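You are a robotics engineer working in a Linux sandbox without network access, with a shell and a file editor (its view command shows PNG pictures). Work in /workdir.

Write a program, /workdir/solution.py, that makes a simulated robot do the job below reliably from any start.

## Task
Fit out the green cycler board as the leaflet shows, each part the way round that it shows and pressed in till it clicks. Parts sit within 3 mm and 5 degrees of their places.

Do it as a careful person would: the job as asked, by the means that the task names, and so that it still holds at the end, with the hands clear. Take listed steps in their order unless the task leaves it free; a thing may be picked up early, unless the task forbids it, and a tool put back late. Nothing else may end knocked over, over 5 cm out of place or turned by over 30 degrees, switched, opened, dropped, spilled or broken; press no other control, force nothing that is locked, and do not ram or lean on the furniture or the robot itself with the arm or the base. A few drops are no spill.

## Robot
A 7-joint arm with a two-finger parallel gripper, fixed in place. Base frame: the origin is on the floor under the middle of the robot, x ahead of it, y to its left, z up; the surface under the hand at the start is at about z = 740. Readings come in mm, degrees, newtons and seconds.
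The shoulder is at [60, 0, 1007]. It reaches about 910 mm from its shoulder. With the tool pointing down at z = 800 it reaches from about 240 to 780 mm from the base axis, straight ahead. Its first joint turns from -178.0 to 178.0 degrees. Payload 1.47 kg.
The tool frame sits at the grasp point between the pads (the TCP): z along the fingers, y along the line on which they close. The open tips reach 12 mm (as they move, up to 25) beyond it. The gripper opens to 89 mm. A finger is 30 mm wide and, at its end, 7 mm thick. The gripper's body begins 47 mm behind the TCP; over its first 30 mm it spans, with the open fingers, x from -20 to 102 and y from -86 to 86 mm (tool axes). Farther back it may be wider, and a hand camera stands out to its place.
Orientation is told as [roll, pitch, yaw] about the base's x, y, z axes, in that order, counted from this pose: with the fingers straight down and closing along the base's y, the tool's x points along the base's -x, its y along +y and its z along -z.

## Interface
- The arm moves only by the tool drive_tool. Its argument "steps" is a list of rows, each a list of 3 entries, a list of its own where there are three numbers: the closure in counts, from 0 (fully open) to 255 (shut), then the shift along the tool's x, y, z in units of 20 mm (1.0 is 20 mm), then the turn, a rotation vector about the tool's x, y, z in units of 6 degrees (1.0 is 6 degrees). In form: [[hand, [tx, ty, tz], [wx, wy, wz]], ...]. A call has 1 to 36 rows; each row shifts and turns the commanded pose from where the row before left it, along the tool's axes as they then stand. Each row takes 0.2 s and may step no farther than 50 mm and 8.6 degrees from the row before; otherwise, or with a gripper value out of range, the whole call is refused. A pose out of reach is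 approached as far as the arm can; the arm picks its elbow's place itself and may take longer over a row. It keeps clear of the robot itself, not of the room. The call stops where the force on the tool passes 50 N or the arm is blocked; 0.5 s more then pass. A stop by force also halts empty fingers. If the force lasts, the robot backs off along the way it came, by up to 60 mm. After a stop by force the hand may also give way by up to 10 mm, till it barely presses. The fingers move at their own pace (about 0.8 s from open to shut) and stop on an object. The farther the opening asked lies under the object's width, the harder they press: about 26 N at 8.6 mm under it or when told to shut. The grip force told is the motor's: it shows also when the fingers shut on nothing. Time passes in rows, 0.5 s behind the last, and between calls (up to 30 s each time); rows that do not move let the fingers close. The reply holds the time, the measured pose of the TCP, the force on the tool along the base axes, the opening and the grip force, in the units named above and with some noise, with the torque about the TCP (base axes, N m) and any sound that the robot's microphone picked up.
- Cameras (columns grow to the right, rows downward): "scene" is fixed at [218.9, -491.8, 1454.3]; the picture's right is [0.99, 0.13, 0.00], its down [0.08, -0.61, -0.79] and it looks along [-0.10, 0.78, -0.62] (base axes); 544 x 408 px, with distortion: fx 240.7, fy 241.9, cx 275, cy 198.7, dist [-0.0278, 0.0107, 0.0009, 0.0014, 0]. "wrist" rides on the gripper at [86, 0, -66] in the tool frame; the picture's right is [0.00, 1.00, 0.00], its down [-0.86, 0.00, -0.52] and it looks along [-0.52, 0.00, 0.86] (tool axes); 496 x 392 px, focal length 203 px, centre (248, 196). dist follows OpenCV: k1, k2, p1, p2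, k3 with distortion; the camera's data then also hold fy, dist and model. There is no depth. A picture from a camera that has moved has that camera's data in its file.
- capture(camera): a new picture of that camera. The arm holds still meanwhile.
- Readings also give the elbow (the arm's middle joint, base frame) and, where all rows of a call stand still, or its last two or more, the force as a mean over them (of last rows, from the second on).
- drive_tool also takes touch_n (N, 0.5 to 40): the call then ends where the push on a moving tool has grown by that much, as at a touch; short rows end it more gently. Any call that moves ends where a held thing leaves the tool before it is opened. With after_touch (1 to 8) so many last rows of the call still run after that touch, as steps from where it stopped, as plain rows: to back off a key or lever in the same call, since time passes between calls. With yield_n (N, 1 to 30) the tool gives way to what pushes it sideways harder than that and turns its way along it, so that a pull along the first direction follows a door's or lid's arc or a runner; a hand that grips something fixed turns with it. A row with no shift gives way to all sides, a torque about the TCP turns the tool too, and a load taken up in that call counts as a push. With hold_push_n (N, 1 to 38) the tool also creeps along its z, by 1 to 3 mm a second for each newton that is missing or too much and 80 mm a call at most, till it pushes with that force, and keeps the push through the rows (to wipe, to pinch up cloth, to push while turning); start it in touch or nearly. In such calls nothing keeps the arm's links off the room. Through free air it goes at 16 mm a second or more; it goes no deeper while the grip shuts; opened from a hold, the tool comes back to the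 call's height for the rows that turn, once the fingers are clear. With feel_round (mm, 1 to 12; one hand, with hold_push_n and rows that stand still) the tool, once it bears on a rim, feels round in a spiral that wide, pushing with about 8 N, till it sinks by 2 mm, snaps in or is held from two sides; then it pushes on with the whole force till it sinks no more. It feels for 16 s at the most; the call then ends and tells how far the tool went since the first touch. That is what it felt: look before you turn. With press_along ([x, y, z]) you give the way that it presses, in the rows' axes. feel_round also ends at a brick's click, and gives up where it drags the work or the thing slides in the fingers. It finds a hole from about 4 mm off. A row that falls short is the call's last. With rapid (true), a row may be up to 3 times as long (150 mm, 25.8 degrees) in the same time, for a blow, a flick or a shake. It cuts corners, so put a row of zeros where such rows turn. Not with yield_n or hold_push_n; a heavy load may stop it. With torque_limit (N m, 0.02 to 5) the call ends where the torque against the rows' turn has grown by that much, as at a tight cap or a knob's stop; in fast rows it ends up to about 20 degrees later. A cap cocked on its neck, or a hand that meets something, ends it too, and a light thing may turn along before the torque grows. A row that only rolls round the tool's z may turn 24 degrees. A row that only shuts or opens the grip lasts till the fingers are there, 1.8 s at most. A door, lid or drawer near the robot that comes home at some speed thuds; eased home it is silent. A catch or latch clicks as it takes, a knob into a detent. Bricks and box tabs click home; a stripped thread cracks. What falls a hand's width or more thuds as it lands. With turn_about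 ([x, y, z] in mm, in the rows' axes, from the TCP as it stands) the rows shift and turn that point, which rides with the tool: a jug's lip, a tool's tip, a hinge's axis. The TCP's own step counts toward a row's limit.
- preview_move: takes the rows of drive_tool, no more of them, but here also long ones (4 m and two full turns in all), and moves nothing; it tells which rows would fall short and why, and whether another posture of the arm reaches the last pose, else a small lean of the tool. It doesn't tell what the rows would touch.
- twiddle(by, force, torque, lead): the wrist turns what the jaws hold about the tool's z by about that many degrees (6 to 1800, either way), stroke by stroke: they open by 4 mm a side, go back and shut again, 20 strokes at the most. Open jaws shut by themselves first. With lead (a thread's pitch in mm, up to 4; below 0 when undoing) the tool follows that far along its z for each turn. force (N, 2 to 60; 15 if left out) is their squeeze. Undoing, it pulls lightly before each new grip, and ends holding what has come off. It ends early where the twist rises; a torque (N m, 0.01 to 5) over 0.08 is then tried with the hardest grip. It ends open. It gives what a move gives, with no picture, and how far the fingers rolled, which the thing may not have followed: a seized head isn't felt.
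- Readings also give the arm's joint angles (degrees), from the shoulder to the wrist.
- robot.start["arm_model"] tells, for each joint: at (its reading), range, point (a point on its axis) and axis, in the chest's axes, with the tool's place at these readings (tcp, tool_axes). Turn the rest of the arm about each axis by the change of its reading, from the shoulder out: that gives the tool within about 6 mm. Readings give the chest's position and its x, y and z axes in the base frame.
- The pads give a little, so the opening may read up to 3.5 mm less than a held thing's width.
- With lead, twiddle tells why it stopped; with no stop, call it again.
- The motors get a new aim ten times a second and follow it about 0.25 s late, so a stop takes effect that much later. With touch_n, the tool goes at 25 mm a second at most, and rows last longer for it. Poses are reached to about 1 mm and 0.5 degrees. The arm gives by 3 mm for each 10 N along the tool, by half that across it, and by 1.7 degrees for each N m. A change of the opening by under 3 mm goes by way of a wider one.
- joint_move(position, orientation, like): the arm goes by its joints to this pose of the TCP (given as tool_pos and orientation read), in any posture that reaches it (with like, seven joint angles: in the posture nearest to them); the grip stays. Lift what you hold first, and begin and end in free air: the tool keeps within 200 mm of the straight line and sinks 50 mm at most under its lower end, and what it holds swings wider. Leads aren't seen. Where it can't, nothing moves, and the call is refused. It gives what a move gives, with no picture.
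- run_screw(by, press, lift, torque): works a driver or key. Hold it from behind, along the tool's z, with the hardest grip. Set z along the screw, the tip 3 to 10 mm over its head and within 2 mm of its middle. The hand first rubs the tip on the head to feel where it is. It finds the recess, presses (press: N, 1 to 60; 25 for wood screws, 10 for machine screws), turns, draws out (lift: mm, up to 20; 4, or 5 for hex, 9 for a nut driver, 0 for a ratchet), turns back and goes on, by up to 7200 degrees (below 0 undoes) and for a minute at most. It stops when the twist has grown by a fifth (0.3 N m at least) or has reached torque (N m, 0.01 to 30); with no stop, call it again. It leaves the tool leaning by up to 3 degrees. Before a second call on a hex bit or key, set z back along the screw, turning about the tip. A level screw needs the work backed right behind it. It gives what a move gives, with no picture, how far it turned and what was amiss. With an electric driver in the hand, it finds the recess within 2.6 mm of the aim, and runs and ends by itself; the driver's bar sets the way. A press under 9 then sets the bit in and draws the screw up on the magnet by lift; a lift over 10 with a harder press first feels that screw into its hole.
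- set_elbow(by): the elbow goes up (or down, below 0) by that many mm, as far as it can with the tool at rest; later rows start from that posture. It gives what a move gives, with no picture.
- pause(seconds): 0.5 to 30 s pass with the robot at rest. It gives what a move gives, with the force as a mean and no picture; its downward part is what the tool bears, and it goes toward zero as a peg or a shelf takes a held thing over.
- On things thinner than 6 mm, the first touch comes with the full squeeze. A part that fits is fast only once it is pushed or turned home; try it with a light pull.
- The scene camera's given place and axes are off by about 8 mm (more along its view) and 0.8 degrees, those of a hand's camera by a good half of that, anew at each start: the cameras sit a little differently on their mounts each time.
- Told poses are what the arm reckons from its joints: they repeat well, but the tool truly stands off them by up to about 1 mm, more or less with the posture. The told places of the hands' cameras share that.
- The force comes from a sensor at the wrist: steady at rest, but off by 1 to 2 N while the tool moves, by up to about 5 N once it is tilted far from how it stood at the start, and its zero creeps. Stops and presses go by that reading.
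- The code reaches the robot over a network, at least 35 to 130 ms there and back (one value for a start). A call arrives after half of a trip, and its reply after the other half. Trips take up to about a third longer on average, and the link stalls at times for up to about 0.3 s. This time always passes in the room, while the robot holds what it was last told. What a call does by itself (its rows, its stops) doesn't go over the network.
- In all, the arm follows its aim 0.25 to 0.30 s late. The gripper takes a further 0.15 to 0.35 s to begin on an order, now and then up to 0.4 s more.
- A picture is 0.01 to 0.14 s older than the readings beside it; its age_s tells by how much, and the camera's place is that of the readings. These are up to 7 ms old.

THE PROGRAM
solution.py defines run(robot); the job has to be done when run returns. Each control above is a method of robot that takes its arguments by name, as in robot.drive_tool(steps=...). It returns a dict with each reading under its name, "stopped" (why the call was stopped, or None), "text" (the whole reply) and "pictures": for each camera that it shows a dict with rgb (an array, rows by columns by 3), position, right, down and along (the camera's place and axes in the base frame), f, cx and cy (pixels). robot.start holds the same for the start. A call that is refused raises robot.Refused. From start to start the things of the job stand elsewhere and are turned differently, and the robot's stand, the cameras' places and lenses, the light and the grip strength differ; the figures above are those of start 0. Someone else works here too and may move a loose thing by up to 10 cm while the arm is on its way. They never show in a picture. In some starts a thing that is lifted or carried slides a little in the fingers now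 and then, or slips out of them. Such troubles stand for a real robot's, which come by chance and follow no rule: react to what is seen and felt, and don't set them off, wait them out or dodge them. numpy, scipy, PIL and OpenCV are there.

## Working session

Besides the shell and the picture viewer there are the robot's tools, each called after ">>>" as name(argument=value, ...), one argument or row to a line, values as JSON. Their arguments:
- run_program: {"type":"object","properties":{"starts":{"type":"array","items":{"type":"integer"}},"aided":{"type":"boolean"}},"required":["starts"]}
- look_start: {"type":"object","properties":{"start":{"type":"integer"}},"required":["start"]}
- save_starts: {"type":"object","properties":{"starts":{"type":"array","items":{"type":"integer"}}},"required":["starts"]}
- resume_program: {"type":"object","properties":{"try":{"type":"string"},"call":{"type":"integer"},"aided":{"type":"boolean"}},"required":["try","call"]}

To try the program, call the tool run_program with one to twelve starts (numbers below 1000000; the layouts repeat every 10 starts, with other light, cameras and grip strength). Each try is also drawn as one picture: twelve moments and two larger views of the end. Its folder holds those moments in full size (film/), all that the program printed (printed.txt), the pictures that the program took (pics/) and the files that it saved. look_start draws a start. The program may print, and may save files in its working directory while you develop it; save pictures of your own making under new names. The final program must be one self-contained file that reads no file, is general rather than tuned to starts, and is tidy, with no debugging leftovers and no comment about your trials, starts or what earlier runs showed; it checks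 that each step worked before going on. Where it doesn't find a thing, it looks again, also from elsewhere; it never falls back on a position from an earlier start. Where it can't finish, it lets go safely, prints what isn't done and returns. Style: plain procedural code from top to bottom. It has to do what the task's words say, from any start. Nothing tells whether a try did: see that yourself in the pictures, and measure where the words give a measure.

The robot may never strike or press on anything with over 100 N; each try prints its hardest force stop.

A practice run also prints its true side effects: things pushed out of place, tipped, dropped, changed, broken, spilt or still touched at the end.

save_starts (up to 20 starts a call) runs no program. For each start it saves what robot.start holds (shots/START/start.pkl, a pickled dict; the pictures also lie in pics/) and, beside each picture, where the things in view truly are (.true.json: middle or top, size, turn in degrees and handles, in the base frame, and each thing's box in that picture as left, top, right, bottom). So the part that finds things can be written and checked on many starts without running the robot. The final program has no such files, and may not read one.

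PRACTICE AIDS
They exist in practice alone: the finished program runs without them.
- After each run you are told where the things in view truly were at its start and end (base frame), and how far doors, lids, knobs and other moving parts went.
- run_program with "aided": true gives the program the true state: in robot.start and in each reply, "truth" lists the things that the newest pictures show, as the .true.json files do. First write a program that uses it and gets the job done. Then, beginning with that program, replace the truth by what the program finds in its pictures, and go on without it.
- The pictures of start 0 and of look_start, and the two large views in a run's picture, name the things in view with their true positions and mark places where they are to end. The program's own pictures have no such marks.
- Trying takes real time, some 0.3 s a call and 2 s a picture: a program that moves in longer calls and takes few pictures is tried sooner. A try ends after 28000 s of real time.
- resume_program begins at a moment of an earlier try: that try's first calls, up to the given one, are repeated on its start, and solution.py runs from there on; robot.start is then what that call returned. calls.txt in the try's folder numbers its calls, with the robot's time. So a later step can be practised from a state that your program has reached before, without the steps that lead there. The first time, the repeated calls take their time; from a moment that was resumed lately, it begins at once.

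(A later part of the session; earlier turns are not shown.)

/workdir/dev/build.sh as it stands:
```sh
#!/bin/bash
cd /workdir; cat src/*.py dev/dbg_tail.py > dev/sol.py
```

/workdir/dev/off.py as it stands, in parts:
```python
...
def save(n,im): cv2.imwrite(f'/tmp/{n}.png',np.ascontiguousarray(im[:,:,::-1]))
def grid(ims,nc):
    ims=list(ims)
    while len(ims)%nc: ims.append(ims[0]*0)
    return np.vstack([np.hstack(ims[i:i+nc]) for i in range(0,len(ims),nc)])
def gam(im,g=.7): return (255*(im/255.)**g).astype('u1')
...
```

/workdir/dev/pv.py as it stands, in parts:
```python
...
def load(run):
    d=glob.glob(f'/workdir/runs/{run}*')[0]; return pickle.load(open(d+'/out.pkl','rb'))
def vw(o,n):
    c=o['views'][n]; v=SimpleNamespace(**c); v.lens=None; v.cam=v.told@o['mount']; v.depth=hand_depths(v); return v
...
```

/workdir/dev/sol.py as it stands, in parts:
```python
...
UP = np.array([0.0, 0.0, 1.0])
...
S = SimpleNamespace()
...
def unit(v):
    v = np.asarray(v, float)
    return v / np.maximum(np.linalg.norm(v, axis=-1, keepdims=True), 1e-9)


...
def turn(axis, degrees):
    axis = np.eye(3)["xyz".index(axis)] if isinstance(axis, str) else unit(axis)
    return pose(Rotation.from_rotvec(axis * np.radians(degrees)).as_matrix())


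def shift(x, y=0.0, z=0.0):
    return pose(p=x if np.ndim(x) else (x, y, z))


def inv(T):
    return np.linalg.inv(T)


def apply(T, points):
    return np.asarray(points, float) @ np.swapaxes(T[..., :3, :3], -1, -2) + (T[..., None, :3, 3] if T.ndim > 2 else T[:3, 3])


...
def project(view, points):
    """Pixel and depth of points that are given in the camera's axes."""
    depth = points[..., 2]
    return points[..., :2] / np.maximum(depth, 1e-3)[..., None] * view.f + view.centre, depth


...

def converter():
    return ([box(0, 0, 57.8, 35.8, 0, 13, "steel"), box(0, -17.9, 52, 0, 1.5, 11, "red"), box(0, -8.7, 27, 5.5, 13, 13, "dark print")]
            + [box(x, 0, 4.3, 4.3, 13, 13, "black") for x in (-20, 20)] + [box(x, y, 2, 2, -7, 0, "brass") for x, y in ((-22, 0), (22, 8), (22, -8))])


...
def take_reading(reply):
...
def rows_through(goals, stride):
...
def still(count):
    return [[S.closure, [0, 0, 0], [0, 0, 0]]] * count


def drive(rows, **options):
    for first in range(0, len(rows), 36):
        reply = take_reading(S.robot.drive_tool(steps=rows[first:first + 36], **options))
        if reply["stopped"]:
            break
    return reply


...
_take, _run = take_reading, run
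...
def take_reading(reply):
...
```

```bash
cd /workdir; OMP_NUM_THREADS=1 python - <<'E'
import sys; sys.path.insert(0,'dev')
from pv import *
o=load('026_start21'); B=o['board']
for H in o['holders']: print(apply(inv(B),H[:3,3]), np.degrees(np.arctan2(*(inv(B)@H)[1::-1,0])))
H=[H for H in o['holders'] if apply(inv(B),H[:3,3])[0]>0][0]
fs=[f for f in o['fits'] if f[1]=='converter']
for f in fs[:3]:
    print(f[0], apply(inv(H)@f[2],[[-22,0,-7],[22,8,-7],[22,-8,-7],[0,0,0]]))
def ortho(n,z,cx,cy,half,px=520):
    v=vw(o,n); g=(np.arange(px)+.5-px/2)/px*2*half; X,Y=np.meshgrid(cx+g,cy-g)
    uv,d=project(v,apply(inv(v.cam)@H,np.dstack([X,Y,X*0+z])))
    im=gam(cv2.remap(v.rgb,uv[...,0].astype('f4'),uv[...,1].astype('f4'),cv2.INTER_CUBIC))
    for k in range(-200,200,10):
        x=int((k-cx)/2/half*px+px/2); y=int((cy-k)/2/half*px+px/2)
        cv2.line(im,(x,0),(x,6),(0,0,0)); cv2.line(im,(0,y),(6,y),(0,0,0))
        if k%20==0: cv2.putText(im,str(k),(x-8,18),0,.35,(0,0,0)); cv2.putText(im,str(k),(8,y+3),0,.35,(0,0,0))
    for p in apply(inv(H)@fs[0][2],[[-22,0,-7],[22,8,-7],[22,-8,-7]]):
        cv2.circle(im,(int((p[0]-cx)/2/half*px+px/2),int((cy-p[1])/2/half*px+px/2)),3,(0,255,0),-1)
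    return im
c=apply(inv(H),fs[0][2][:3,3])
save('a',grid([ortho(n,17,c[0],c[1],60,440) for n in (73,74,75)],3))
E
grep -l "" runs/*_start*1/log.txt | head; grep -h "converter" runs/02[2-5]_start*[1]/log.txt | head
```

```text
[-277.01  -22.87   -0.  ] 0.12224313199131213
[280.12 -21.47  -0.  ] -0.3982028878216538
75 [[ 44.98 123.7    9.57]
 [ 56.7   80.54   9.53]
 [ 40.76  79.18   9.65]
 [ 46.91 101.79  16.58]]
78 [[ 41.09 126.88   9.89]
 [ 52.    83.51   9.21]
 [ 36.04  82.45   9.22]
 [ 42.57 104.82  16.55]]
85 [[ 37.49 128.85   9.83]
 [ 47.75  85.34   8.87]
 [ 31.78  84.5    9.14]
 [ 38.75 106.76  16.42]]
runs/015_start31/log.txt
runs/022_start41/log.txt
runs/026_start21/log.txt
1012 #102 ==== step 12 converter
1012 #102 plan converter 1.9 seat [328.  79.  17.] t1 y-85 tilt 11.0 10.0 [46. 46.] carry 0.7 press 1.7
1037 #106 plan converter 1.9 seat [328.  79.  17.] t1 y-85 tilt 11.0 10.0 [46. 46.] carry 0.7 press 1.7
1062 #110 plan converter 1.9 seat [328.  79.  17.] t1 y-85 tilt 11.0 10.0 [46. 46.] carry 0.7 press 1.7
1086 #114 plan converter 1.9 seat [328.  79.  17.] t1 y-85 tilt 11.0 10.0 [46. 46.] carry 0.7 press 1.7
1110 #118 plan converter 1.9 seat [328.  79.  17.] t1 y-85 tilt 11.0 10.0 [46. 46.] carry 0.7 press 1.7
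1136 #122 plan converter 1.9 seat [328.  79.  17.] t1 y-85 tilt 11.0 10.0 [46. 46.] carry 0.7 press 1.7
1160 #126 plan converter 1.9 seat [328.  79.  17.] t1 y-85 tilt 11.0 10.0 [46. 46.] carry 0.7 press 1.7
1184 #130 plan converter 1.9 seat [328.  79.  17.] t1 y-85 tilt 11.0 10.0 [46. 46.] carry 0.7 press 1.7
1209 #134 plan converter 1.9 seat [328.  79.  17.] t1 y-85 tilt 11.0 10.0 [46. 46.] carry 0.7 press 1.7
```

View /tmp/a.png

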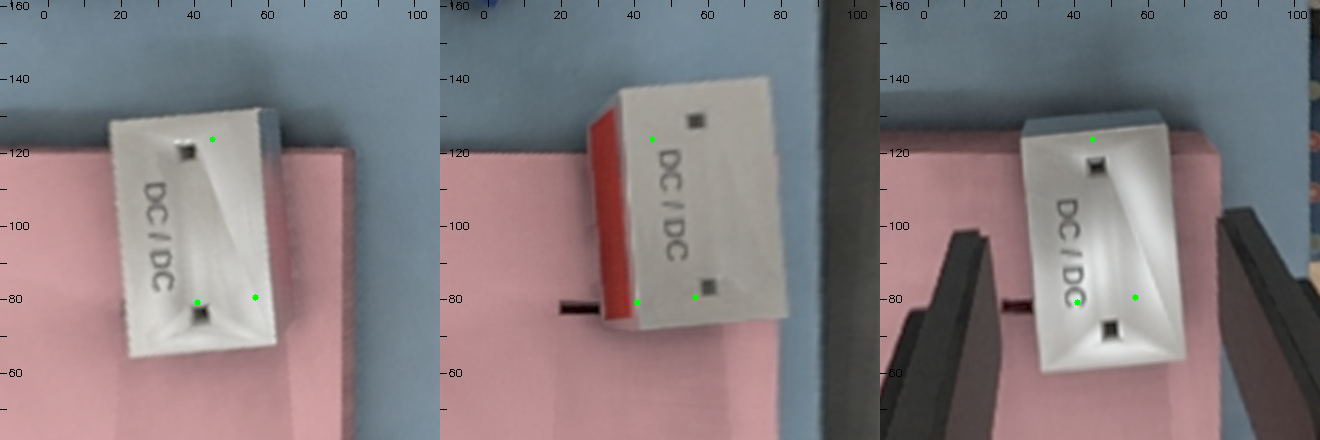

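```bash
cd /workdir
ls runs; for r in runs/01[7-9]* runs/02[01]*; do echo "#### $r"; awk '/^def run\(/{n++} n>=2' $r/solution.py | tail -32 | cut -c1-170; cat $r/printed.txt | tail -22 | cut -c1-170; done 2>/dev/null | head -260
```

```text
002_start0
003_start10
004_start20
004_start21
004_start22
004_start23
004_start24
004_start25
004_start26
004_start27
004_start28
004_start29
005_start7
005_start9
006_start0
007_start7
008_start7
009_start7
010_start2
011_start9
012_start9
013_start9
014_start9
015_start30
015_start31
015_start32
015_start33
015_start34
015_start35
015_start36
015_start37
015_start38
015_start39
016_start45
017_start45
018_start45
019_start45
020_start45
021_start45
022_start41
022_start42
022_start43
022_start46
022_start48
023_start20
023_start22
023_start24
023_start26
023_start27
023_start28
024_start27
025_start27
026_start20
026_start21
026_start23
026_start24
026_start29
#### runs/017_start45
def run(robot):
    try: _run(robot)
    except Abort as e:
        note("ABORT", e); print("ABORT", e); finish()
    except Exception:
        import traceback; note(traceback.format_exc()); finish(); raise
def run(robot):
    vars(S).update(robot=robot, bias=np.zeros(3), pictures=0, closure=255, clicks=0, mount=np.eye(4), loose=[], fitted=[])
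    take_reading(robot.start)
    def rest(tag):
        r = take_reading(robot.pause(seconds=1)); print(tag, S.tool[:3,3].round(1), r["orientation"], S.force, r["ft_torque"], S.opening)
    def pic(n):
        cv2.imwrite(f"p{n}.png", robot.capture(camera="wrist")["pictures"]["wrist"]["rgb"][:,:,::-1])
    rest("shut"); T0=S.tool.copy(); pic(0)
    for h in (2,4,7,11,16,25):
        move(shift(0,0,h)@T0, stride=3); rest(h)
    pic(1)
    for ax,a in (("x",3),("x",-3),("y",3),("y",-3)):
        move(shift(0,0,25)@T0@turn(ax,a)); rest((ax,a))
    pic(2)
    move(shift(0,0,25)@T0); move(T0, stride=3); rest("back"); set_opening(37); rest("open"); pic(3)
    R=(turn("z",np.round(np.degrees(np.arctan2(T0[1,0],T0[0,0]))/45)*45)@np.diag([1.,-1,-1,1]))[:3,:3]
    T1=pose(R,T0[:3,3]); move(T1); settle(T1); set_opening(0); rest("shut")
    for h in (2,4,7,11,16,25):
        move(shift(0,0,h)@T1, stride=3); rest(h)
    pic(4)
shut [318.3 452.1 785.8] [-2.3, -0.8, 134.2] [-1.3 -1.6  1.5] [-0.13, 0.09, 0.15] 27.6
2 [319.3 452.7 787.1] [-2.4, -0.9, 134.0] [ 1.2  0.3 -3.7] [-0.06, 0.17, 0.07] 27.1
4 [318.8 451.8 789.6] [-2.4, -0.9, 134.0] [ 1.1  0.5 -3.9] [-0.02, 0.18, 0.05] 27.1
7 [317.7 452.7 794.4] [-2.1, -0.6, 134.4] [ 0.7  1.5 -3.8] [-0.03, 0.19, -0.04] 27.1
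11 [318.5 451.9 796.7] [-2.6, -0.7, 134.0] [ 0.7  0.3 -4.2] [-0.03, 0.14, 0.03] 27.1
16 [318.  452.1 801.5] [-2.0, -0.8, 134.0] [ 0.3  0.9 -3.8] [-0.02, 0.12, -0.02] 26.9
25 [318.4 452.3 810.7] [-2.3, -0.8, 134.4] [ 0.5  1.4 -4. ] [0.04, 0.16, -0.04] 26.9
('x', 3) [317.7 451.8 810.8] [-5.3, -1.0, 134.2] [ 0.5 -0.7 -4.6] [-0.02, 0.13, 0.02] 26.9
('x', -3) [318.8 452.5 810.8] [0.5, -0.5, 134.1] [ 0.3  0.7 -3.9] [-0.02, 0.14, -0.04] 26.9
('y', 3) [318.  452.  811.3] [-2.1, 1.7, 134.1] [ 0.3  1.6 -3.8] [0.17, 0.32, -0.18] 26.9
('y', -3) [318.3 451.5 810.2] [-2.3, -3.2, 134.9] [ 1.3 -0.2 -3.6] [-0.1, 0.1, 0.16] 26.9
back [318.2 452.  787.3] [-2.1, -0.5, 134.1] [-2.2  1.1  2.2] [-0.25, -0.05, -0.02] 26.9
open [318.1 452.1 787.4] [-2.1, -0.3, 134.1] [0.9 0.3 0.6] [-0.05, 0.16, 0.0] 36.7
shut [317.8 452.7 786.6] [-0.3, 0.3, 134.5] [2.3 1.9 1.4] [-0.12, 0.05, -0.09] 27.1
2 [317.7 451.  786.5] [0.4, 0.1, 135.1] [-0.1  1.2 -1.5] [-0.17, 0.05, -0.16] 27.1
4 [318.8 452.7 789.2] [0.1, -0.5, 135.1] [ 0.3 -0.1 -4.1] [-0.08, 0.17, -0.04] 27.1
7 [318.1 452.3 792.6] [-0.1, 0.1, 135.1] [ 0.4  0.5 -4. ] [-0.04, 0.13, -0.01] 27.1
11 [317.9 452.1 796.7] [-0.1, 0.1, 135.1] [ 0.4  0.9 -4.1] [-0.07, 0.14, -0.02] 27.1
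16 [318.6 452.1 803.5] [-0.1, 0.0, 135.0] [ 0.3  1.8 -4. ] [-0.05, 0.15, -0.05] 27.1
25 [318.1 451.9 810.2] [0.3, 0.3, 134.9] [ 0.3  1.6 -4.1] [-0.07, 0.16, -0.06] 27.1
#### runs/018_start45
def run(robot):
    try: _run(robot)
    except Abort as e:
        note("ABORT", e); print("ABORT", e); finish()
    except Exception:
        import traceback; note(traceback.format_exc()); finish(); raise
def run(robot):
    vars(S).update(robot=robot, bias=np.zeros(3), pictures=0, closure=255, clicks=0, mount=np.eye(4), loose=[], fitted=[])
    take_reading(robot.start)
    def rest(tag):
        r = take_reading(robot.pause(seconds=1)); print(tag, (S.tool[:3,3]-T0[:3,3]).round(1), S.force, r["ft_torque"], S.opening, r["finger_force"], r.get("heard") or ""
    def pic(n):
        cv2.imwrite(f"p{n}.png", robot.capture(camera="wrist")["pictures"]["wrist"]["rgb"][:,:,::-1])
    T0=S.tool.copy(); set_opening(37)
    R=(turn("z",np.round(np.degrees(np.arctan2(T0[1,0],T0[0,0]))/45)*45)@np.diag([1.,-1,-1,1]))[:3,:3]
    T0=pose(R,T0[:3,3]); move(T0); settle(T0); rest("open"); set_opening(0); rest("shut")
    r=drive(still(8), yield_n=1); rest("yield")
    r=drive([[255,[0,0,-0.05],[0,0,0]]]*8, yield_n=1); rest("yield up")
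    T1=S.tool.copy()
    if S.force[2] > -1.5: return
    for a in (5,-5,12,-12,0):
        move(T1@turn("z",a)); rest(("yaw",a))
        if S.force[2] > -1.5: pic(0); return
    P=shift(0,0,28)
    for ax,a in (("x",8),("x",-8),("y",8),("y",-8),("x",16),("x",-16),("y",16),("y",-16)):
        move(shift(0,0,3)@T1@P@turn(ax,a)@inv(P)); rest((ax,a))
        if S.force[2] > -1.5: pic(1); move(shift(0,0,8)@S.tool); rest("higher")
        if S.force[2] > -1.5: return
    move(T1); pic(2)
open [-0.1  0.   0.1] [0.4 0.3 0.3] [-0.04, 0.07, 0.0] 37.2 0.1 
shut [0.3 0.3 0.4] [2.  2.  1.1] [0.01, -0.01, 0.03] 26.9 28.0 
yield [0.7 0.5 0.5] [ 0.6  0.6 -2.6] [-0.08, 0.11, 0.01] 26.9 28.1 
yield up [0.7 1.3 8. ] [ 0.5  0.4 -4. ] [-0.02, 0.15, -0.02] 26.9 28.3 
('yaw', 5) [0.8 0.9 8. ] [ 0.9 -0.1 -3.9] [-0.08, 0.13, 0.07] 26.9 28.1 
('yaw', -5) [0.7 2.1 7.7] [-0.1  1.  -3.8] [-0.05, 0.19, -0.14] 26.9 28.5 
('yaw', 12) [1.1 1.  8. ] [ 1.3  1.  -3.4] [0.0, 0.15, 0.05] 26.9 27.8 
('yaw', -12) [-0.2  0.6  7.8] [-2.1 -0.3 -3.6] [-0.13, 0.16, -0.31] 26.9 28.2 
('yaw', 0) [1.4 1.4 8.5] [ 0.8  1.3 -3.8] [-0.06, 0.11, 0.09] 26.9 27.5 
('x', 8) [-2.2 -1.  10.4] [ 1.3 -0.6 -4. ] [-0.04, 0.22, 0.09] 27.1 28.4 
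('x', -8) [ 3.   4.3 10.7] [ 0.3  0.7 -5.1] [0.09, 0.08, 0.0] 26.9 28.2 
('y', 8) [-2.5  3.7 11.1] [ 0.   1.2 -3.6] [0.09, 0.3, -0.09] 27.1 27.7 
('y', -8) [ 3.8 -1.6 12. ] [0.  0.9 0.6] [-0.4, -0.23, 0.08] 26.9 28.2 
higher [ 4.2 -1.9 18.5] [ 0.3  0.2 -3.9] [-0.16, 0.11, 0.01] 26.9 27.9 
('x', 16) [-4.5 -3.6 10.4] [ 1.3  2.2 -1.7] [-0.1, 0.46, -0.09] 27.1 27.7 
('x', -16) [6.1 6.7 9.2] [ 0.5  0.9 -5. ] [0.19, 0.06, 0.01] 27.6 27.9 
('y', 16) [-5.   6.9 10.4] [-0.4  0.8 -4. ] [0.17, 0.28, -0.1] 27.1 27.8 
('y', -16) [ 5.7 -3.6 11.5] [-1.6  2.6  1.6] [-0.42, -0.3, 0.04] 26.9 28.2 
higher [ 5.2 -4.5 18.1] [ 0.7  0.6 -4.2] [-0.14, 0.12, 0.07] 26.9 27.5 
#### runs/019_start45
def run(robot):
    try: _run(robot)
    except Abort as e:
        note("ABORT", e); print("ABORT", e); finish()
    except Exception:
        import traceback; note(traceback.format_exc()); finish(); raise
def run(robot):
    vars(S).update(robot=robot, bias=np.zeros(3), pictures=0, closure=255, clicks=0, mount=np.eye(4), loose=[], fitted=[])
    take_reading(robot.start)
    def rest(tag):
        r = take_reading(robot.pause(seconds=1)); print(tag, (S.tool[:3,3]-T0[:3,3]).round(1), S.force, r["ft_torque"], S.opening, r.get("heard") or "")
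    def pic(n):
        cv2.imwrite(f"p{n}.png", robot.capture(camera="wrist")["pictures"]["wrist"]["rgb"][:,:,::-1])
    T0=S.tool.copy(); set_opening(37)
    R=(turn("z",np.round(np.degrees(np.arctan2(T0[1,0],T0[0,0]))/45)*45)@np.diag([1.,-1,-1,1]))[:3,:3]
    T0=pose(R,T0[:3,3])@shift(10,0,0); move(T0); set_opening(30); rest("open")
    move(shift(0,0,-12)@T0,stride=2,touch_n=3); rest("touch"); set_opening(0); rest("shut")
    T1=shift(0,0,-1)@S.tool; P=shift(15,0,fingertip(27))
    for a in (0,-3,-6,-9,-12,-16,-20):
        r=move(T1@P@turn("y",a)@inv(P)); print(r.get("heard")); rest(a)
    pic(0); T2=S.tool.copy()
    for h in (3,6,12,20):
        move(shift(0,0,h)@T2); rest(h)
    pic(1)
open [ 0.  -0.3  0.6] [0.8 0.5 0.7] [-0.07, 0.12, -0.01] 30.0 
touch [ 0.4 -0.  -4. ] [0.9 0.4 0.9] [-0.07, 0.14, -0.01] 30.0 
shut [ 0.5  0.1 -3.9] [2.  2.4 2.8] [-0.01, 0.0, -0.04] 26.9 
None
0 [ 0.5  0.1 -3.9] [1.8 1.9 4.5] [-0.07, 0.02, -0.04] 26.9 
None
-3 [ 1.2 -0.6 -3.3] [1.6 2.8 4.7] [-0.37, -0.18, -0.06] 26.9 
None
-6 [ 2.  -1.6 -2.2] [0.9 1.5 6.5] [-0.39, -0.24, -0.05] 26.9 
None
-9 [ 3.4 -2.5 -1.6] [-0.8  1.2  8.9] [-0.39, -0.2, -0.01] 27.1 
None
-12 [ 4.3 -3.3 -1.2] [-1.5  0.6 11.3] [-0.41, -0.19, 0.12] 26.9 
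None
-16 [ 5.6 -4.8 -0.5] [-2.   1.4 14.4] [-0.41, -0.16, 0.13] 26.9 
None
-20 [ 6.5 -6.  -0.1] [-2.8  1.4 16.9] [-0.43, -0.14, 0.03] 27.1 
3 [ 6.6 -6.1  0. ] [-0.8  3.3 11.7] [-0.28, -0.07, 0.06] 27.1 
6 [ 6.3 -8.5  0. ] [-1.   2.6  1.8] [-0.1, 0.0, 0.23] 27.1 
12 [ 6.9 -6.1 11.9] [ 0.   0.  -4.5] [0.0, -0.01, 0.01] 27.1 
20 [ 6.7 -6.2 20.2] [ 0.2  0.5 -4.6] [-0.01, 0.03, 0.02] 27.1 
#### runs/020_start45
    take_reading(robot.start)
    B=turn("z",-45)[:3,:3]
    def rest(tag):
        r = take_reading(robot.pause(seconds=0.6)); print(tag, ((S.tool[:3,3]-T0[:3,3])@B).round(1), (S.force@B).round(1), (r["ft_torque"]@B).round(2), S.opening, r.get("
    def pic(n):
        cv2.imwrite(f"p{n}.png", robot.capture(camera="wrist")["pictures"]["wrist"]["rgb"][:,:,::-1])
    T0=S.tool.copy(); set_opening(37)
    R=(turn("z",np.round(np.degrees(np.arctan2(T0[1,0],T0[0,0]))/45)*45)@np.diag([1.,-1,-1,1]))[:3,:3]
    T0=pose(R,T0[:3,3]); move(T0); rest("open"); set_opening(0); rest("shut")
    C=[T0]
    def go(T):
        k=S.tool; S.tool=C[0]; rows=rows_through([T],4); S.tool=k; r=drive(rows+still(1)); C[0]=T
        if r["stopped"]: print(r["stopped"]); C[0]=S.tool
    def test(T):
        go(T); go(shift(0,0,7)@T); rest("  lift")
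        if S.force[2]>-1.5:
            go(shift(0,0,20)@T); rest("  lift more")
            if S.force[2]>-1.5: pic(0); print("FREE"); return True
        go(T)
    D=shift(0,0,-7)@T0
    for a in (12,-12,22,-22):
        go(D); go(D@turn("z",a)); rest(("twist",a)); go(D)
        if test(T0): return
    P=shift(0,0,28)
    for ax,a in (("y",8),("y",-8),("x",8),("x",-8)):
        go(D); go(D@P@turn(ax,a)@inv(P)); rest((ax,a)); go(D)
        if test(T0): return
    for x in (6,12,18,22,25):
        T=shift(B@(x,0,0))@T0; go(T); rest(("side",x))
        if abs(S.force@B)[0]>25: break
    if test(shift(B@(15,0,0))@T0): return
    pic(1)
('twist', 12) [-0.6  0.6 -0.9] [ 1.2 -2.9 13. ] [-0.2 -0.   1. ] 30.0 
  lift [-0.3  0.3  7.3] [-0.4  1.4 -3.9] [-0.1  0.1  0. ] 27.1 
('twist', -12) [ 0.5  1.5 -1.5] [ 0.5 -0.9  6.3] [-0.1 -0.1 -0.8] 27.6 
  lift [ 0.1 -0.1  6.9] [-0.   0.6 -3.7] [-0.1  0.1 -0. ] 27.1 
('twist', 22) [-4.2  2.7 -1.7] [-3.8  2.5  4.5] [-0.  -0.1  0.9] 28.1 
  lift [-0.3  0.3  7.1] [-0.3  1.4 -4.1] [-0.1  0.2 -0. ] 27.1 
('twist', -22) [ 0.1  1.1 -2.1] [-0.4 -2.3  6.4] [-0.2 -0.  -1.1] 30.5 
  lift [ 0.1 -0.1  7.1] [-0.7  1.4 -3.6] [-0.2  0.  -0. ] 27.1 
('y', 8) [-2.8  0.4 -2. ] [ 2.5 -4.   7.5] [-0.3  0.5  0. ] 26.9 
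  lift [-0.2 -0.4  7. ] [-0.6  1.4 -3.7] [-0.1  0.1 -0. ] 26.9 
('y', -8) [ 3.3  0.1 -2. ] [-1.4 -2.1  7.3] [-0.3 -0.5  0. ] 26.9 
  lift [-0.1 -0.3  6.7] [-0.3  0.8 -3.8] [-0.2  0.2  0. ] 26.9 
('x', 8) [-0.1 -3.1 -1.6] [ 1.8 -2.9  8.2] [-0.6  0.1  0. ] 27.6 
  lift [-0.3  0.1  6.8] [-0.6  1.2 -3.7] [-0.1  0.1 -0. ] 26.9 
('x', -8) [-1.   5.4 -1.7] [ 0.6 -2.9  6.4] [-0.1 -0.1 -0. ] 27.1 
  lift [ 0.1 -0.3  6.6] [-0.   1.6 -4. ] [-0.2  0.1  0. ] 26.9 
('side', 6) [5.7 0.1 0.3] [-0.4  0.3 -4.3] [-0.2 -0.  -0.1] 26.9 
('side', 12) [11.6  0.   0.4] [-0.4  0.8 -4.2] [-0.2  0.1 -0.1] 26.9 
('side', 18) [17.8 -0.7  0.3] [-0.4 -0.1 -4.5] [-0.2  0.1 -0.1] 26.9 
('side', 22) [18.2 -0.8  0.5] [-4.9 -0.6 -3.4] [-0.2  0.1 -0.1] 26.9 
('side', 25) [18.7 -0.7  1.5] [-8.4 -0.5 -3.3] [-0.2  0.3 -0.1] 26.9 
  lift [15.2 -0.6  6.6] [-0.1  0.6 -4.3] [-0.1  0.  -0. ] 26.9 
#### runs/021_start45
        cv2.imwrite(f"p{n}.png", robot.capture(camera="wrist")["pictures"]["wrist"]["rgb"][:,:,::-1])
    T0=S.tool.copy(); set_opening(37)
    R=(turn("z",np.round(np.degrees(np.arctan2(T0[1,0],T0[0,0]))/45)*45)@np.diag([1.,-1,-1,1]))[:3,:3]
    T0=pose(R,T0[:3,3]); move(T0)
    C=[T0]
    def go(T,st=4):
        k=S.tool; S.tool=C[0]; rows=rows_through([T],st); S.tool=k; r=drive(rows+still(1)); C[0]=T
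        if r["stopped"]: print(r["stopped"]); C[0]=S.tool
    def test(T,n):
        go(T); go(shift(0,0,7)@T); rest("  lift"); pic(n)
        if S.force[2]>-1.5:
            go(shift(0,0,20)@T); rest("  lift more")
            if S.force[2]>-1.5: pic(0); print("FREE"); return True
        go(T)
    P=shift(0,0,20)
    for n,a in enumerate((90,180,-90,0)):
        go(shift(0,0,40)@C[0],20); T=T0@turn("z",a)@P@turn("y",20)@inv(P); T=shift(0,0,4)@T
        q,ok=(S.joints,1); go(shift(0,0,40)@T0@turn("z",a/2),20); go(shift(0,0,40)@T,20)
        if angle_between(S.tool,T)>3: print("no",a); C[0]=S.tool; continue
        go(T,10); set_opening(0)
        if test(T,n+1): return
        set_opening(37)
    go(shift(0,0,40)@C[0],20); go(shift(0,0,40)@T0,20); go(T0,10); set_opening(0)
    for x in (17,22,25,28,31,34):
        T=shift(B@(x,0,-1))@T0; go(T); rest(("side",x))
        if abs(S.force@B)[0]>25: break
    go(shift(0,0,4)@T); rest("up"); go(T)
    if test(shift(B@(15,0,0))@T0,5): return
    for h in (15,30,50):
        drive([[255,[0,0,-h/20],[0,0,0]],[255,[0,0,h/20*0.8],[0,0,0]],[255,[0,0,-h/20*0.8],[0,0,0]]]+still(1),rapid=True); C[0]=shift(0,0,h)@C[0]; rest(("jerk",h))
        if S.force[2]>-1.5: print("FREE"); return
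        go(shift(0,0,-h)@C[0])
  lift [0.4 6.4 8.5] [-0.4  1.1 -4. ] [-0.1  0.   0. ] 27.1 
no 180
  lift [ 0.1 -7.8  7.4] [-0.1  0.1 -4.2] [-0.1  0.1 -0. ] 26.9 
  lift [-6.4 -0.4  7.5] [-0.4  0.6 -3.9] [-0.1  0.1 -0.1] 26.9 
('side', 17) [13.6 -0.5 -1. ] [-4.6  0.4  3. ] [-0.2  0.  -0.1] 26.9 
('side', 22) [18.7 -1.  -1.3] [-4.4 -1.   3.3] [-0.1  0.1 -0.1] 26.9 
('side', 25) [18.8 -1.  -1.4] [-8.3 -0.6  3.5] [-0.2  0.1 -0.1] 26.9 
('side', 28) [19.  -1.1 -1.5] [-11.1  -0.9   3.8] [-0.2  0.1 -0.1] 26.9 
('side', 31) [19.1 -1.1 -1.6] [-15.1   0.7   3.3] [-0.1  0.1 -0.1] 26.9 
('side', 34) [19.2 -1.1 -1.6] [-18.7   0.4   3.8] [-0.2  0.1 -0.2] 26.9 
up [19.6 -0.9  0.5] [-18.1   2.1  -0.3] [-0.1  0.4 -0.2] 26.9 
  lift [15.3 -1.1  4.4] [ 0.1  0.1 -4.1] [-0.2  0.  -0. ] 26.9 
('jerk', 15) [15.1 -0.6 14.1] [-0.4  1.7 -4.3] [-0.2  0.1 -0. ] 26.9 
('jerk', 30) [15.5 -0.5 28.4] [-0.4  0.8 -5.1] [0.  0.2 0. ] 26.9 
('jerk', 50) [15.5 -0.9 47.9] [-0.1  1.1 -5.3] [-0.   0.2  0. ] 26.9 
```

```bash
cd /workdir; awk '$2>895 && $2<916' runs/026_start21/calls.txt; cat dev/dbg_tail.py; cat src/j_grips.py
```

```text
586 895.4 s joint_move
587 896.6 s drive_tool
588 897.5 s drive_tool
589 897.6 s capture
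590 899.6 s drive_tool
591 900.7 s drive_tool
592 901.7 s drive_tool
593 902.8 s drive_tool
594 903.8 s drive_tool
595 904.9 s drive_tool
596 906.4 s drive_tool
597 908.1 s drive_tool
598 909.2 s drive_tool
599 911.6 s drive_tool
600 912.8 s drive_tool
601 914.3 s drive_tool
602 915.3 s drive_tool


# ---- dev only
import pickle, time
np.set_printoptions(precision=1, suppress=True, linewidth=200)
KEPT, FITS, T0, LOG = [], [], time.process_time(), []
def note(*a):
    line = "%4.0f #%d " % (getattr(S, "now", 0), len(KEPT) - 1) + " ".join(str(x) for x in a)
    if hasattr(S, "robot"):
        with open("log.txt", "a") as f: print(line, file=f)
    elif getattr(S, "verbose", 0): print(line)
def show6(A, B): return offset(A, B) * [1, 1, 1, 57.3, 57.3, 57.3]
def spot(T, ref=None):
    if ref is not None: return show6(ref, T)
    M = inv(S.board) @ T
    return "%s t%.0f y%.0f" % (M[:3, 3].round(), np.degrees(np.arccos(np.clip(M[2, 2], -1, 1))), np.degrees(np.arctan2(M[1, 0], M[0, 0])))
def keep(view):
    view.n = len(KEPT)
    KEPT.append(dict(rgb=view.rgb, f=view.f, centre=view.centre, told=view.told, tool=view.tool, opening=view.opening,
                     loose=[(p.shape.name, p.pose) for p in S.loose], fitted=[(p.shape.name, p.pose) for p in S.fitted]))
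def keep_fit(view, fit): FITS.append((view.n, fit.shape.name, fit.pose))
def keep_due(view, due):
    if view.n < len(KEPT): KEPT[view.n]["due"] = due
def finish():
    pickle.dump(dict(views=KEPT, fits=FITS, board=S.board, mount=S.mount, holders=[T for _, T in S.fixtures[3:]], clutter=S.clutter, rests=getattr(S, "rests", [])), open("out.pkl", "wb"))
    note("end; cpu %.0f" % (time.process_time() - T0), "fitted", len(S.fitted))
def photograph():
    drive(still(1)); r = S.robot.capture(camera="wrist"); v = view_of(r["pictures"]["wrist"]); KEPT[-1]["truth"] = r.get("truth"); return v
_take, _run = take_reading, run
class Abort(BaseException): pass
HITS = []
def take_reading(reply):
    S.now = reply.get("t", 0)
    _take(reply)
    if "passed its limit" in str(reply["stopped"]) or "blocked" in str(reply["stopped"]): HITS.append(1)
    if len(HITS) >= MAX_HITS or S.now > MAX_TIME or len(KEPT) > MAX_PICS:
        try: view_of(S.robot.capture(camera="wrist")["pictures"]["wrist"])
        except Exception: pass
        raise Abort("hits %d t %.0f pics %d" % (len(HITS), S.now, len(KEPT)))
    return reply
MAX_HITS, MAX_TIME, MAX_PICS = 2, 2400, 190
def run(robot):
    try: _run(robot)
    except Abort as e:
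        note("ABORT", e); print("ABORT", e); finish()
    except Exception:
        import traceback; note(traceback.format_exc()); finish(); raise


# ---------------------------------------------------------------- choosing grips

GAPS = ((5.0, 0.0), (2.5, 0.8))
SETTING_DOWN = 3.0
FACES = np.array([turn("x", 0), turn("x", -90), turn("x", 90), turn("y", 90), turn("y", -90), turn("x", 180)])


def grips_of(shape):
    """The ways to hold a part: the tool's pose in the part's frame, the width that it closes on, a number that is shared by grips
    with the same direction, and how poor the hold is for carrying and for pressing."""
    body, rows = shape.body, []
    pins = [b for b in shape.solids[1:] if b.half[0] > 3.5 and b.mid[1] == 0]
    for k in (0,) + (() if shape.round else (1,)) + ((2,) if pins or shape.round else ()):
        side, up = np.delete(np.eye(3), k, 0)
        width, middle = 2 * body.half[k] + shape.pins * (k == 2), body.mid - UP * shape.pins / 2 * (k == 2)
        barrel = shape.round and k == 0
        along, high = np.meshgrid(spread(3 if barrel else body.half @ side, 1), spread(body.half @ up, 1))
        face = along.reshape(-1, 1) * side + high.reshape(-1, 1) * up
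        face = face[np.hypot(face[:, 0], face[:, 1]) < body.half[0]] if shape.round else face
        for angle, hand in itertools.product(range(0, 360, 10), (1, -1)):
            z, y = np.sin(np.radians(angle)) * side - np.cos(np.radians(angle)) * up, hand * np.eye(3)[k]
            R = np.stack([np.cross(y, z), y, z], 1)
            reach = body.half[0] if shape.round and k == 2 else np.abs(z) @ body.half
            for tip, aside in itertools.product(np.arange(3.5 - reach, min(reach + 8, 33 - reach), 1.25), range(-24, 25, 4)):
                under = face[(face @ z < tip - 0.5) & (np.abs(face @ R[:, 0] - aside) < 14.5)]
                firm = np.sqrt(len(under) * (2 if barrel else 1))
                if firm > 4.5 and (k < 2 or not pins or any(b.mid @ z < tip - 1.5 and abs(b.mid @ R[:, 0] - aside) < 13 for b in pins)):
                    lever = abs(under.mean(0) @ side) * (3 if barrel else 1)
                    carry = (9 / firm) ** 2 + np.linalg.norm(under.mean(0)) / 40 + abs(aside) / 60 + width / 150 + 1.5 * (k == 2)
                    press = carry + (12 / firm) ** 2 + (lever / (0.3 * firm)) ** 2 if k < 2 else np.inf
                    rows.append((pose(R, middle + R @ (aside, 0, tip - fingertip(width))), width, 1000 * k + 2 * angle + hand + 1, carry, press))
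    return SimpleNamespace(**dict(zip(("tools", "widths", "ways", "carry", "press"), map(np.array, zip(*rows)))))


def tilt_of(tools):
    return np.degrees(np.arccos((-tools[..., 2, 2]).clip(-1, 1)))


def way_out(tools):
    """The direction in which the fingers leave a part: as near to straight up as they can slide along its faces."""
    return unit(UP - tools[..., :3, 1] * tools[..., 2:3, 1])


def raised(tools, by):
    tools = tools.copy()
    tools[..., :3, 3] += by * way_out(tools)
    return tools


def awkwardness(tools, widths):
    """The least that these poses of the hand cost on open ground: more the more they lean, infinite where they would meet that ground."""
    costs = (tilt_of(tools) / 55) ** 2 + (np.degrees(np.arcsin(np.abs(tools[:, 2, 1]).clip(0, 1))) / 35) ** 2
    for width in np.unique(widths):
        for points, margin in ((finger_points(width, 99), 0.8), (body_points(width + 10), 5)):
            outer = points[ConvexHull(points).vertices]
            costs[(widths == width) & ((tools[:, 2, :3] @ outer.T).min(1) + tools[:, 2, 3] < S.board[2, 3] + margin)] = np.inf
    return np.where(tilt_of(tools) < 66, costs, np.inf)


def within_reach(tools, ways, costs):
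    """The costs, raised by the arm's strain, and infinite for each direction of grip that it cannot take up with something to spare."""
    ways = ways * 100 + (np.linalg.norm(tools[:, :2, 3], axis=1).clip(740, 1100) - 740) // 6
    usable = np.flatnonzero(np.isfinite(costs))
    kinds, first = np.unique(ways[usable], return_index=True)
    if len(kinds) == 0:
        return costs
    far = raised(tools[usable[first]], 30)
    far[:, :2, 3] += 6 * unit(far[:, :2, 3])
    joints, good = postures(far)
    strains = np.where(good & (arm_depths(joints) < -30), strain(joints, far), np.inf)
    return costs + strains[np.searchsorted(kinds, ways).clip(0, len(kinds) - 1)]


def squeeze_in(room, tools, widths, spans):
    """What it costs to bring the fingers to these poses among the things in the room, and how wide they open there.
    They must clear a span, and close to a width."""
    costs, openings = np.full(len(tools), np.inf), np.zeros(len(tools))
    for width, span in np.unique(np.column_stack([widths, np.maximum(widths, np.ceil(spans - 0.3))]), axis=0):
        some = np.flatnonzero((widths == width) & (np.maximum(widths, np.ceil(spans - 0.3)) == span))
        some = some[depths_in(room.fingers, tools[some], finger_points(span + 3, 16))[:, 0] < 0]
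        shut = crowding(room, tools[some], width)
        some, shut = some[np.isfinite(shut)], shut[np.isfinite(shut)]
        for gap, price in GAPS if len(some) and span < 80 else ():
            cost = np.maximum(shut, crowding(room, tools[some], span + 2 * gap)) + price
            askew = np.isfinite(cost) & (np.abs(tools[some, 2, 1]) > 0.08)
            for back in (8, 18, 35) if askew.any() else ():
                cost[askew] = np.maximum(cost[askew], crowding(room, raised(tools[some[askew]], back), span + 2 * gap, 5))
            better = cost < costs[some]
            costs[some[better]], openings[some[better]] = cost[better], span + 2 * gap
    for failed in S.failures:
        costs += 2.5 * ((angle_between(tools, failed) < 17) & (np.linalg.norm((tools - failed)[:, :3, 3], axis=1) < 25))
    return costs, openings


def cheapest(room, least, widths, *ends):
    """Gives the cost, the number and the openings of the grips that fit in at each end (tool poses and spans), cheapest first."""
    order, pool = np.argsort(least)[:np.isfinite(least).sum()], []
    for first in range(0, len(order), 150):
        some = order[first:first + 150]
        while pool and pool[0][0] <= least[some[0]] + 0.15:
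            yield heapq.heappop(pool)
        costs, openings = least[some], np.zeros((len(some), len(ends)))
        for n, (tools, spans) in enumerate(ends):
            alive = np.isfinite(costs)
            cost, openings[alive, n] = squeeze_in(room, tools[some[alive]], widths[some[alive]], spans[some[alive]])
            costs[alive] += cost
        for cost, number, opening in zip(costs, some, openings):
            if np.isfinite(cost):
                heapq.heappush(pool, (cost, number, tuple(opening)))
    yield from sorted(pool)


def options(grips, poses, prices):
    """The grips that are possible on open ground for a part at any of these poses, with the least that each costs."""
    parts = []
    for n, T in enumerate(poses):
        some = np.flatnonzero(np.isfinite(prices) & (grips.tools[:, :3, 2] @ T[2, :3] < -0.4))
        tools = T @ grips.tools[some]
        least = awkwardness(tools, grips.widths[some]) + prices[some]
        parts.append([column[np.isfinite(least)] for column in (tools, some, grips.ways[some] + 10000 * n, least, np.full(len(some), n))])
    tools, numbers, ways, least, which = map(np.concatenate, zip(*parts))
    return SimpleNamespace(tools=tools, numbers=numbers, least=within_reach(tools, ways, least), which=which, widths=grips.widths[numbers])


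def pick_options(part, grips, skews):
    """The grips on a part where it lies. A part that is taken askew is held by two edges, or turns in between the fingers."""
    shape, middle, T = part.shape, shift(middle_of(part)), part.pose
    poses, prices = [middle @ turn("z", skew) @ inv(middle) @ T for skew in skews], [(skew / 13) ** 2 + 0.7 * (skew != 0) for skew in skews]
    if shape.round and abs(T[2, 2]) > 0.9:
        poses, prices = [T @ turn("z", a) for a in range(0, 180, 15)], np.zeros(12)
    elif shape.round:
        poses = [U @ turn("z", np.degrees(np.arctan2(-T[2, 0], T[2, 1]))) for U in poses]
    found = options(grips, poses, 0 * grips.carry)
    found.least += np.array(prices)[found.which]
    across = np.einsum("nj,nkj->nk", found.tools[:, :3, 1], apply(T, shape.corners if not shape.round else shape.rim)[None] - found.tools[:, None, :3, 3])
    found.spans = 2 * np.abs(across).max(1)
    return found


def steady_faces(shape):
    return FACES[1:3] if shape.name.endswith("fuse") else FACES[[0, 1, 5]] if shape.round else FACES


def resting_on(shape, face, place, yaw=0.0):
    """The pose of a part that lies on one of its faces at a place."""
    T = turn("z", yaw) @ face @ shift(-shape.body.mid)
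    return shift(place - UP * apply(T, shape.corners)[:, 2].min()) @ T


def straight_in(room, picks, seats):
    """The best move that takes a part to its seat in one grip."""
    order = np.lexsort((seats.least, seats.numbers))
    first, last = (np.searchsorted(seats.numbers[order], picks.numbers, side) for side in ("left", "right"))
    one = np.concatenate([np.flatnonzero(first + k < last) for k in range(6)])
    two = order[np.concatenate([first[first + k < last] + k for k in range(6)])]
    for cost, n, openings in cheapest(room, picks.least[one] + seats.least[two], picks.widths[one], (picks.tools[one], picks.spans[one]), (seats.tools[two], picks.widths[one])):
        return SimpleNamespace(cost=cost, pick=picks.tools[one[n]], number=picks.numbers[one[n]], openings=openings, place=shift(0, 0, 2) @ seats.tools[two[n]], seated=True)
    return None


def by_way_of_rest(room, part, others, picks, seats, limit):
    """The best move that sets a part down, in the open, in such a way that it can be taken from there to its seat."""
    shape, grips = part.shape, S.grips[part.shape.name]
    faces = steady_faces(shape)
    lying = [awkwardness(resting_on(shape, face, S.board[:3, 3]) @ grips.tools, grips.widths) for face in faces]
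    onward, empty = [], room_for([])
    for flat in lying:
        cost, n, _ = next(cheapest(empty, seats.least + flat[seats.numbers], seats.widths, (seats.tools, seats.widths)), (np.inf, 0, ()))
        onward.append((cost, seats.numbers[n]))
    onward = [min([direct] + [(SETTING_DOWN + (flat + other + grips.carry).min() + further[0], (flat + other + grips.carry).argmin())
                              for other, further in zip(lying, onward)]) for flat, direct in zip(lying, onward)]
    totals = np.array([flat + cost for flat, (cost, _) in zip(lying, onward)])
    least = picks.least + (SETTING_DOWN + grips.carry + totals.min(0))[picks.numbers]
    for cost, n, openings in itertools.islice(cheapest(room, np.where(least < limit, least, np.inf), picks.widths, (picks.tools, picks.spans)), 0, 60, 12):
        face = totals[:, picks.numbers[n]].argmin()
        rest = choose_rest(room, part, others, faces[face], *((grips.tools[k], grips.widths[k]) for k in (picks.numbers[n], onward[face][1])))
        if rest is not None and cost < limit:
            return SimpleNamespace(cost=cost, pick=picks.tools[n], number=picks.numbers[n], openings=(openings[0], rest[1]), place=rest[0], seated=False)
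    return None


def choose_rest(room, part, others, face, *grips):
    """Where to set a part down in the first of two grips so that the second can follow: the tool's pose and its opening."""
    clear = np.linalg.norm(part.shape.body.half) + 12
    places = [place for place in S.rests if all(np.linalg.norm((place - middle_of(other))[:2]) > clear + np.linalg.norm(other.shape.body.half) for other in others)]
    if not places:
        return None
    poses = np.array([resting_on(part.shape, face, place, yaw + 15) for place in places for yaw in range(0, 360, 30)])
    (first, width), (second, next_width) = ((poses @ tool, np.full(len(poses), across)) for tool, across in grips)
    least = (np.linalg.norm(poses[:, :2, 3] - S.board[:2, 3], axis=1) + np.linalg.norm(poses[:, :2, 3] - middle_of(part)[:2], axis=1)) / 1500
    least = least + np.abs(np.linalg.norm(poses[:, :2, 3], axis=1) - 540) / 400 + squeeze_in(room, second, next_width, next_width)[0]
    for tools in (first, second):
        least = within_reach(tools, np.arange(len(poses)), least)
    for _, n, openings in cheapest(room, least, width, (first, width)):
        return first[n], openings[0]
    return None


def plan_move(part, seat, others, aside=False):
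    """The best next move of a part: straight into its seat, or else (or to put it aside) to a rest."""
    shape, room = part.shape, room_for(placed(others))
    if shape.name not in S.grips:
        S.grips[shape.name] = grips_of(shape)
    grips, best = S.grips[shape.name], None
    seats = options(grips, [shift(0, 0, -2) @ seat @ turn("z", a) for a in shape.fits], grips.press)
    seats.least += (tilt_of(seats.tools) / 45) ** 2
    for skews, enough in (((0,), 5.5), ((-24, -12, 12, 24), 0)):
        picks = pick_options(part, grips, skews)
        plan = None if aside or skews[0] else straight_in(room, picks, seats)
        best = plan if best is None or (plan is not None and plan.cost < best.cost) else best
        if best is None or best.cost > SETTING_DOWN + 1.5:
            best = by_way_of_rest(room, part, others, picks, seats, np.inf if best is None else best.cost) or best
        if best is not None and (best.cost < enough or (not best.seated and squeeze_in(room, best.pick[None], *[grips.widths[[best.number]]] * 2)[0][0] < 1)):
            break
    return best
```

```bash
cd /workdir; dev/build.sh; cat > /tmp/exp.py <<'E'
def run(robot):
    vars(S).update(robot=robot, bias=np.zeros(3), pictures=0, closure=255, latched=0, jolts=0, mount=np.eye(4), loose=[], fitted=[])
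    _take(robot.start)
    B=turn("z",-45)[:3,:3]
    def rest(tag):
        r = take_reading(robot.pause(seconds=0.6)); print(tag, ((S.tool[:3,3]-T0[:3,3])@B).round(1), (S.force@B).round(1), np.array2string(np.array(r["ft_torque"])@B,precision=2), S.opening, r.get("heard") or "")
    def pic(n):
        cv2.imwrite(f"p{n}.png", robot.capture(camera="wrist")["pictures"]["wrist"]["rgb"][:,:,::-1])
    T0=S.tool.copy(); print(T0[:3,3], T0[:3,:3].T@B)
    C=[T0]
    def go(T,st=4):
        k=S.tool; S.tool=C[0]; rows=rows_through([T],st); S.tool=k; r=drive(rows+still(1)); C[0]=T
        if r["stopped"]: print(r["stopped"]); C[0]=S.tool
    rest("shut")
    for h in (3,6,10): go(shift(0,0,h)@T0); rest(("lift",h))
    go(T0); rest("back")
    P=turn("z",-131)[:3,:3]; c=np.array([781,95,757.])
    for d in (P@(0,-17.9,0), P@(0,17.9,0)):
        if (d@B)[0]>0: continue
        ax=np.cross(UP,unit(d)); piv=shift(c+d)
        go(shift(0,0,-4)@T0); rest("down")
        for a in (4,8,12,16,20,25):
            T=shift(0,0,-4)@piv@turn(ax,a)@inv(piv)@T0; go(T); rest(("lever",a))
        pic(0)
        for h in (4,10,20): go(shift(0,0,h)@T); rest(("lift",h))
        pic(1)
E
cat dev/sol.py /tmp/exp.py > solution.py
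```

```text
(no output)
```

>>> resume_program(
  try="026_start21",
  call=598,
)

```text
start 21: the program crashed; ended at 941 s after 14 calls; force stops 2, the hardest at 50 N; side effects: none; picture: runs/027_start21/film.png
truly, at the start (base frame, mm): blue relay middle [334.0, 633.0, 758.0], turned 33.0 degrees; red fuse middle [397.0, 209.0, 744.0], turned -90.0 degrees; terminal block middle [775.0, 19.0, 753.0], turned -172.0 degrees; grey relay middle [145.0, 472.0, 758.0], turned -175.0 degrees; yellow fuse middle [377.0, 254.0, 748.0], turned -26.0 degrees; terminal block middle [369.0, 157.0, 753.0], turned -145.0 degrees; grey relay middle [325.0, 197.0, 758.0], turned 172.0 degrees; blue fuse middle [377.0, 395.0, 748.0], turned -168.0 degrees; terminal block middle [431.0, 139.0, 753.0], turned -72.0 degrees; blue relay middle [279.0, 271.0, 758.0], turned 164.0 degrees; green fuse middle [384.0, 544.0, 744.0], turned -112.0 degrees; terminal block middle [493.0, 94.0, 753.0], turned -147.0 degrees; converter module middle [781.0, 95.0, 760.0], turned -131.0 degrees; display module middle [508.0, 16.0, 750.0], turned -59.0 degrees; red knob middle [698.0, -6.0, 765.0], turned -10.0 degrees; white knob middle [665.0, -25.0, 765.0], turned -27.0 degrees
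truly, at the end (base frame, mm): blue relay middle [542.0, 285.0, 776.0], turned -45.0 degrees; red fuse middle [399.0, 354.0, 774.0], turned 135.0 degrees; terminal block middle [471.0, 214.0, 772.0], turned -45.0 degrees; grey relay middle [471.0, 356.0, 776.0], turned -46.0 degrees; yellow fuse middle [448.0, 272.0, 760.0], turned 49.0 degrees; terminal block middle [436.0, 250.0, 771.0], turned -45.0 degrees; grey relay middle [507.0, 320.0, 776.0], turned -46.0 degrees; blue fuse middle [470.0, 283.0, 774.0], turned 135.0 degrees; terminal block middle [366.0, 320.0, 771.0], turned -46.0 degrees; blue relay middle [436.0, 391.0, 776.0], turned -45.0 degrees; green fuse middle [505.0, 247.0, 774.0], turned -45.0 degrees; terminal block middle [401.0, 285.0, 771.0], turned -45.0 degrees; converter module middle [782.0, 116.0, 761.0], turned -129.0 degrees; display module middle [508.0, 16.0, 750.0], turned -59.0 degrees; red knob middle [673.0, -26.0, 765.0], turned -42.0 degrees; white knob middle [653.0, -21.0, 765.0], turned -16.0 degrees
[781.   95.1 788.1] [[-0.1  1.   0.2]
 [ 1.   0.1 -0. ]
 [-0.   0.2 -1. ]]
shut [-0.7  0.6 -1.4] [0.6 0.4 2.4] [-0.13 -0.21  0.35] 36.0 
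('lift', 3) [-0.7 -0.1 -0.2] [ 0.1 -1.2  2. ] [-0.35  0.05  0.16] 36.0 
('lift', 6) [-0.1  0.1  3.9] [ 0.6 -1.1  2.1] [-0.05  0.05  0.12] 36.0 
('lift', 10) [-0.1 -0.8  9.5] [ 0.  -4.7  2. ] [0.69 0.04 0.01] 0.0 
stopped in row 1: the held thing left the tool; the commanded pose is now the measured one
back [-1.  -0.1  8.4] [ 1.1 -0.9  0.5] [0.11 0.14 0.03] 0.0 
stopped in row 6: the force on the tool passed its limit at 50 N (the readings are from after the stop); the commanded pose is now the measured one
down [ 2.5  0.6 10.1] [ 0.3 -1.6 10.4] [-0.54  0.03 -0.01] 0.0 
Traceback (most recent call last):
  File "solution.py", line 2094, in run
    T=shift(0,0,-4)@piv@turn(ax,a)@inv(piv)@T0; go(T); rest(("lever",a))
                                                       ~~~~^^^^^^^^^^^^^
  File "solution.py", line 2077, in rest
    r = take_reading(robot.pause(seconds=0.6)); print(tag, ((S.tool[:3,3]-T0[:3,3])@B).round(1), (S.force@B).round(1), np.array2string(np.array(r["ft_torque"])@B,precision=2), S.opening, r.get("heard") or "")
  File "solution.py", line 2063, in take_reading
    raise Abort("hits %d t %.0f pics %d" % (len(HITS), S.now, len(KEPT)))
<run_path>.Abort: hits 2 t 940 pics 1
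```

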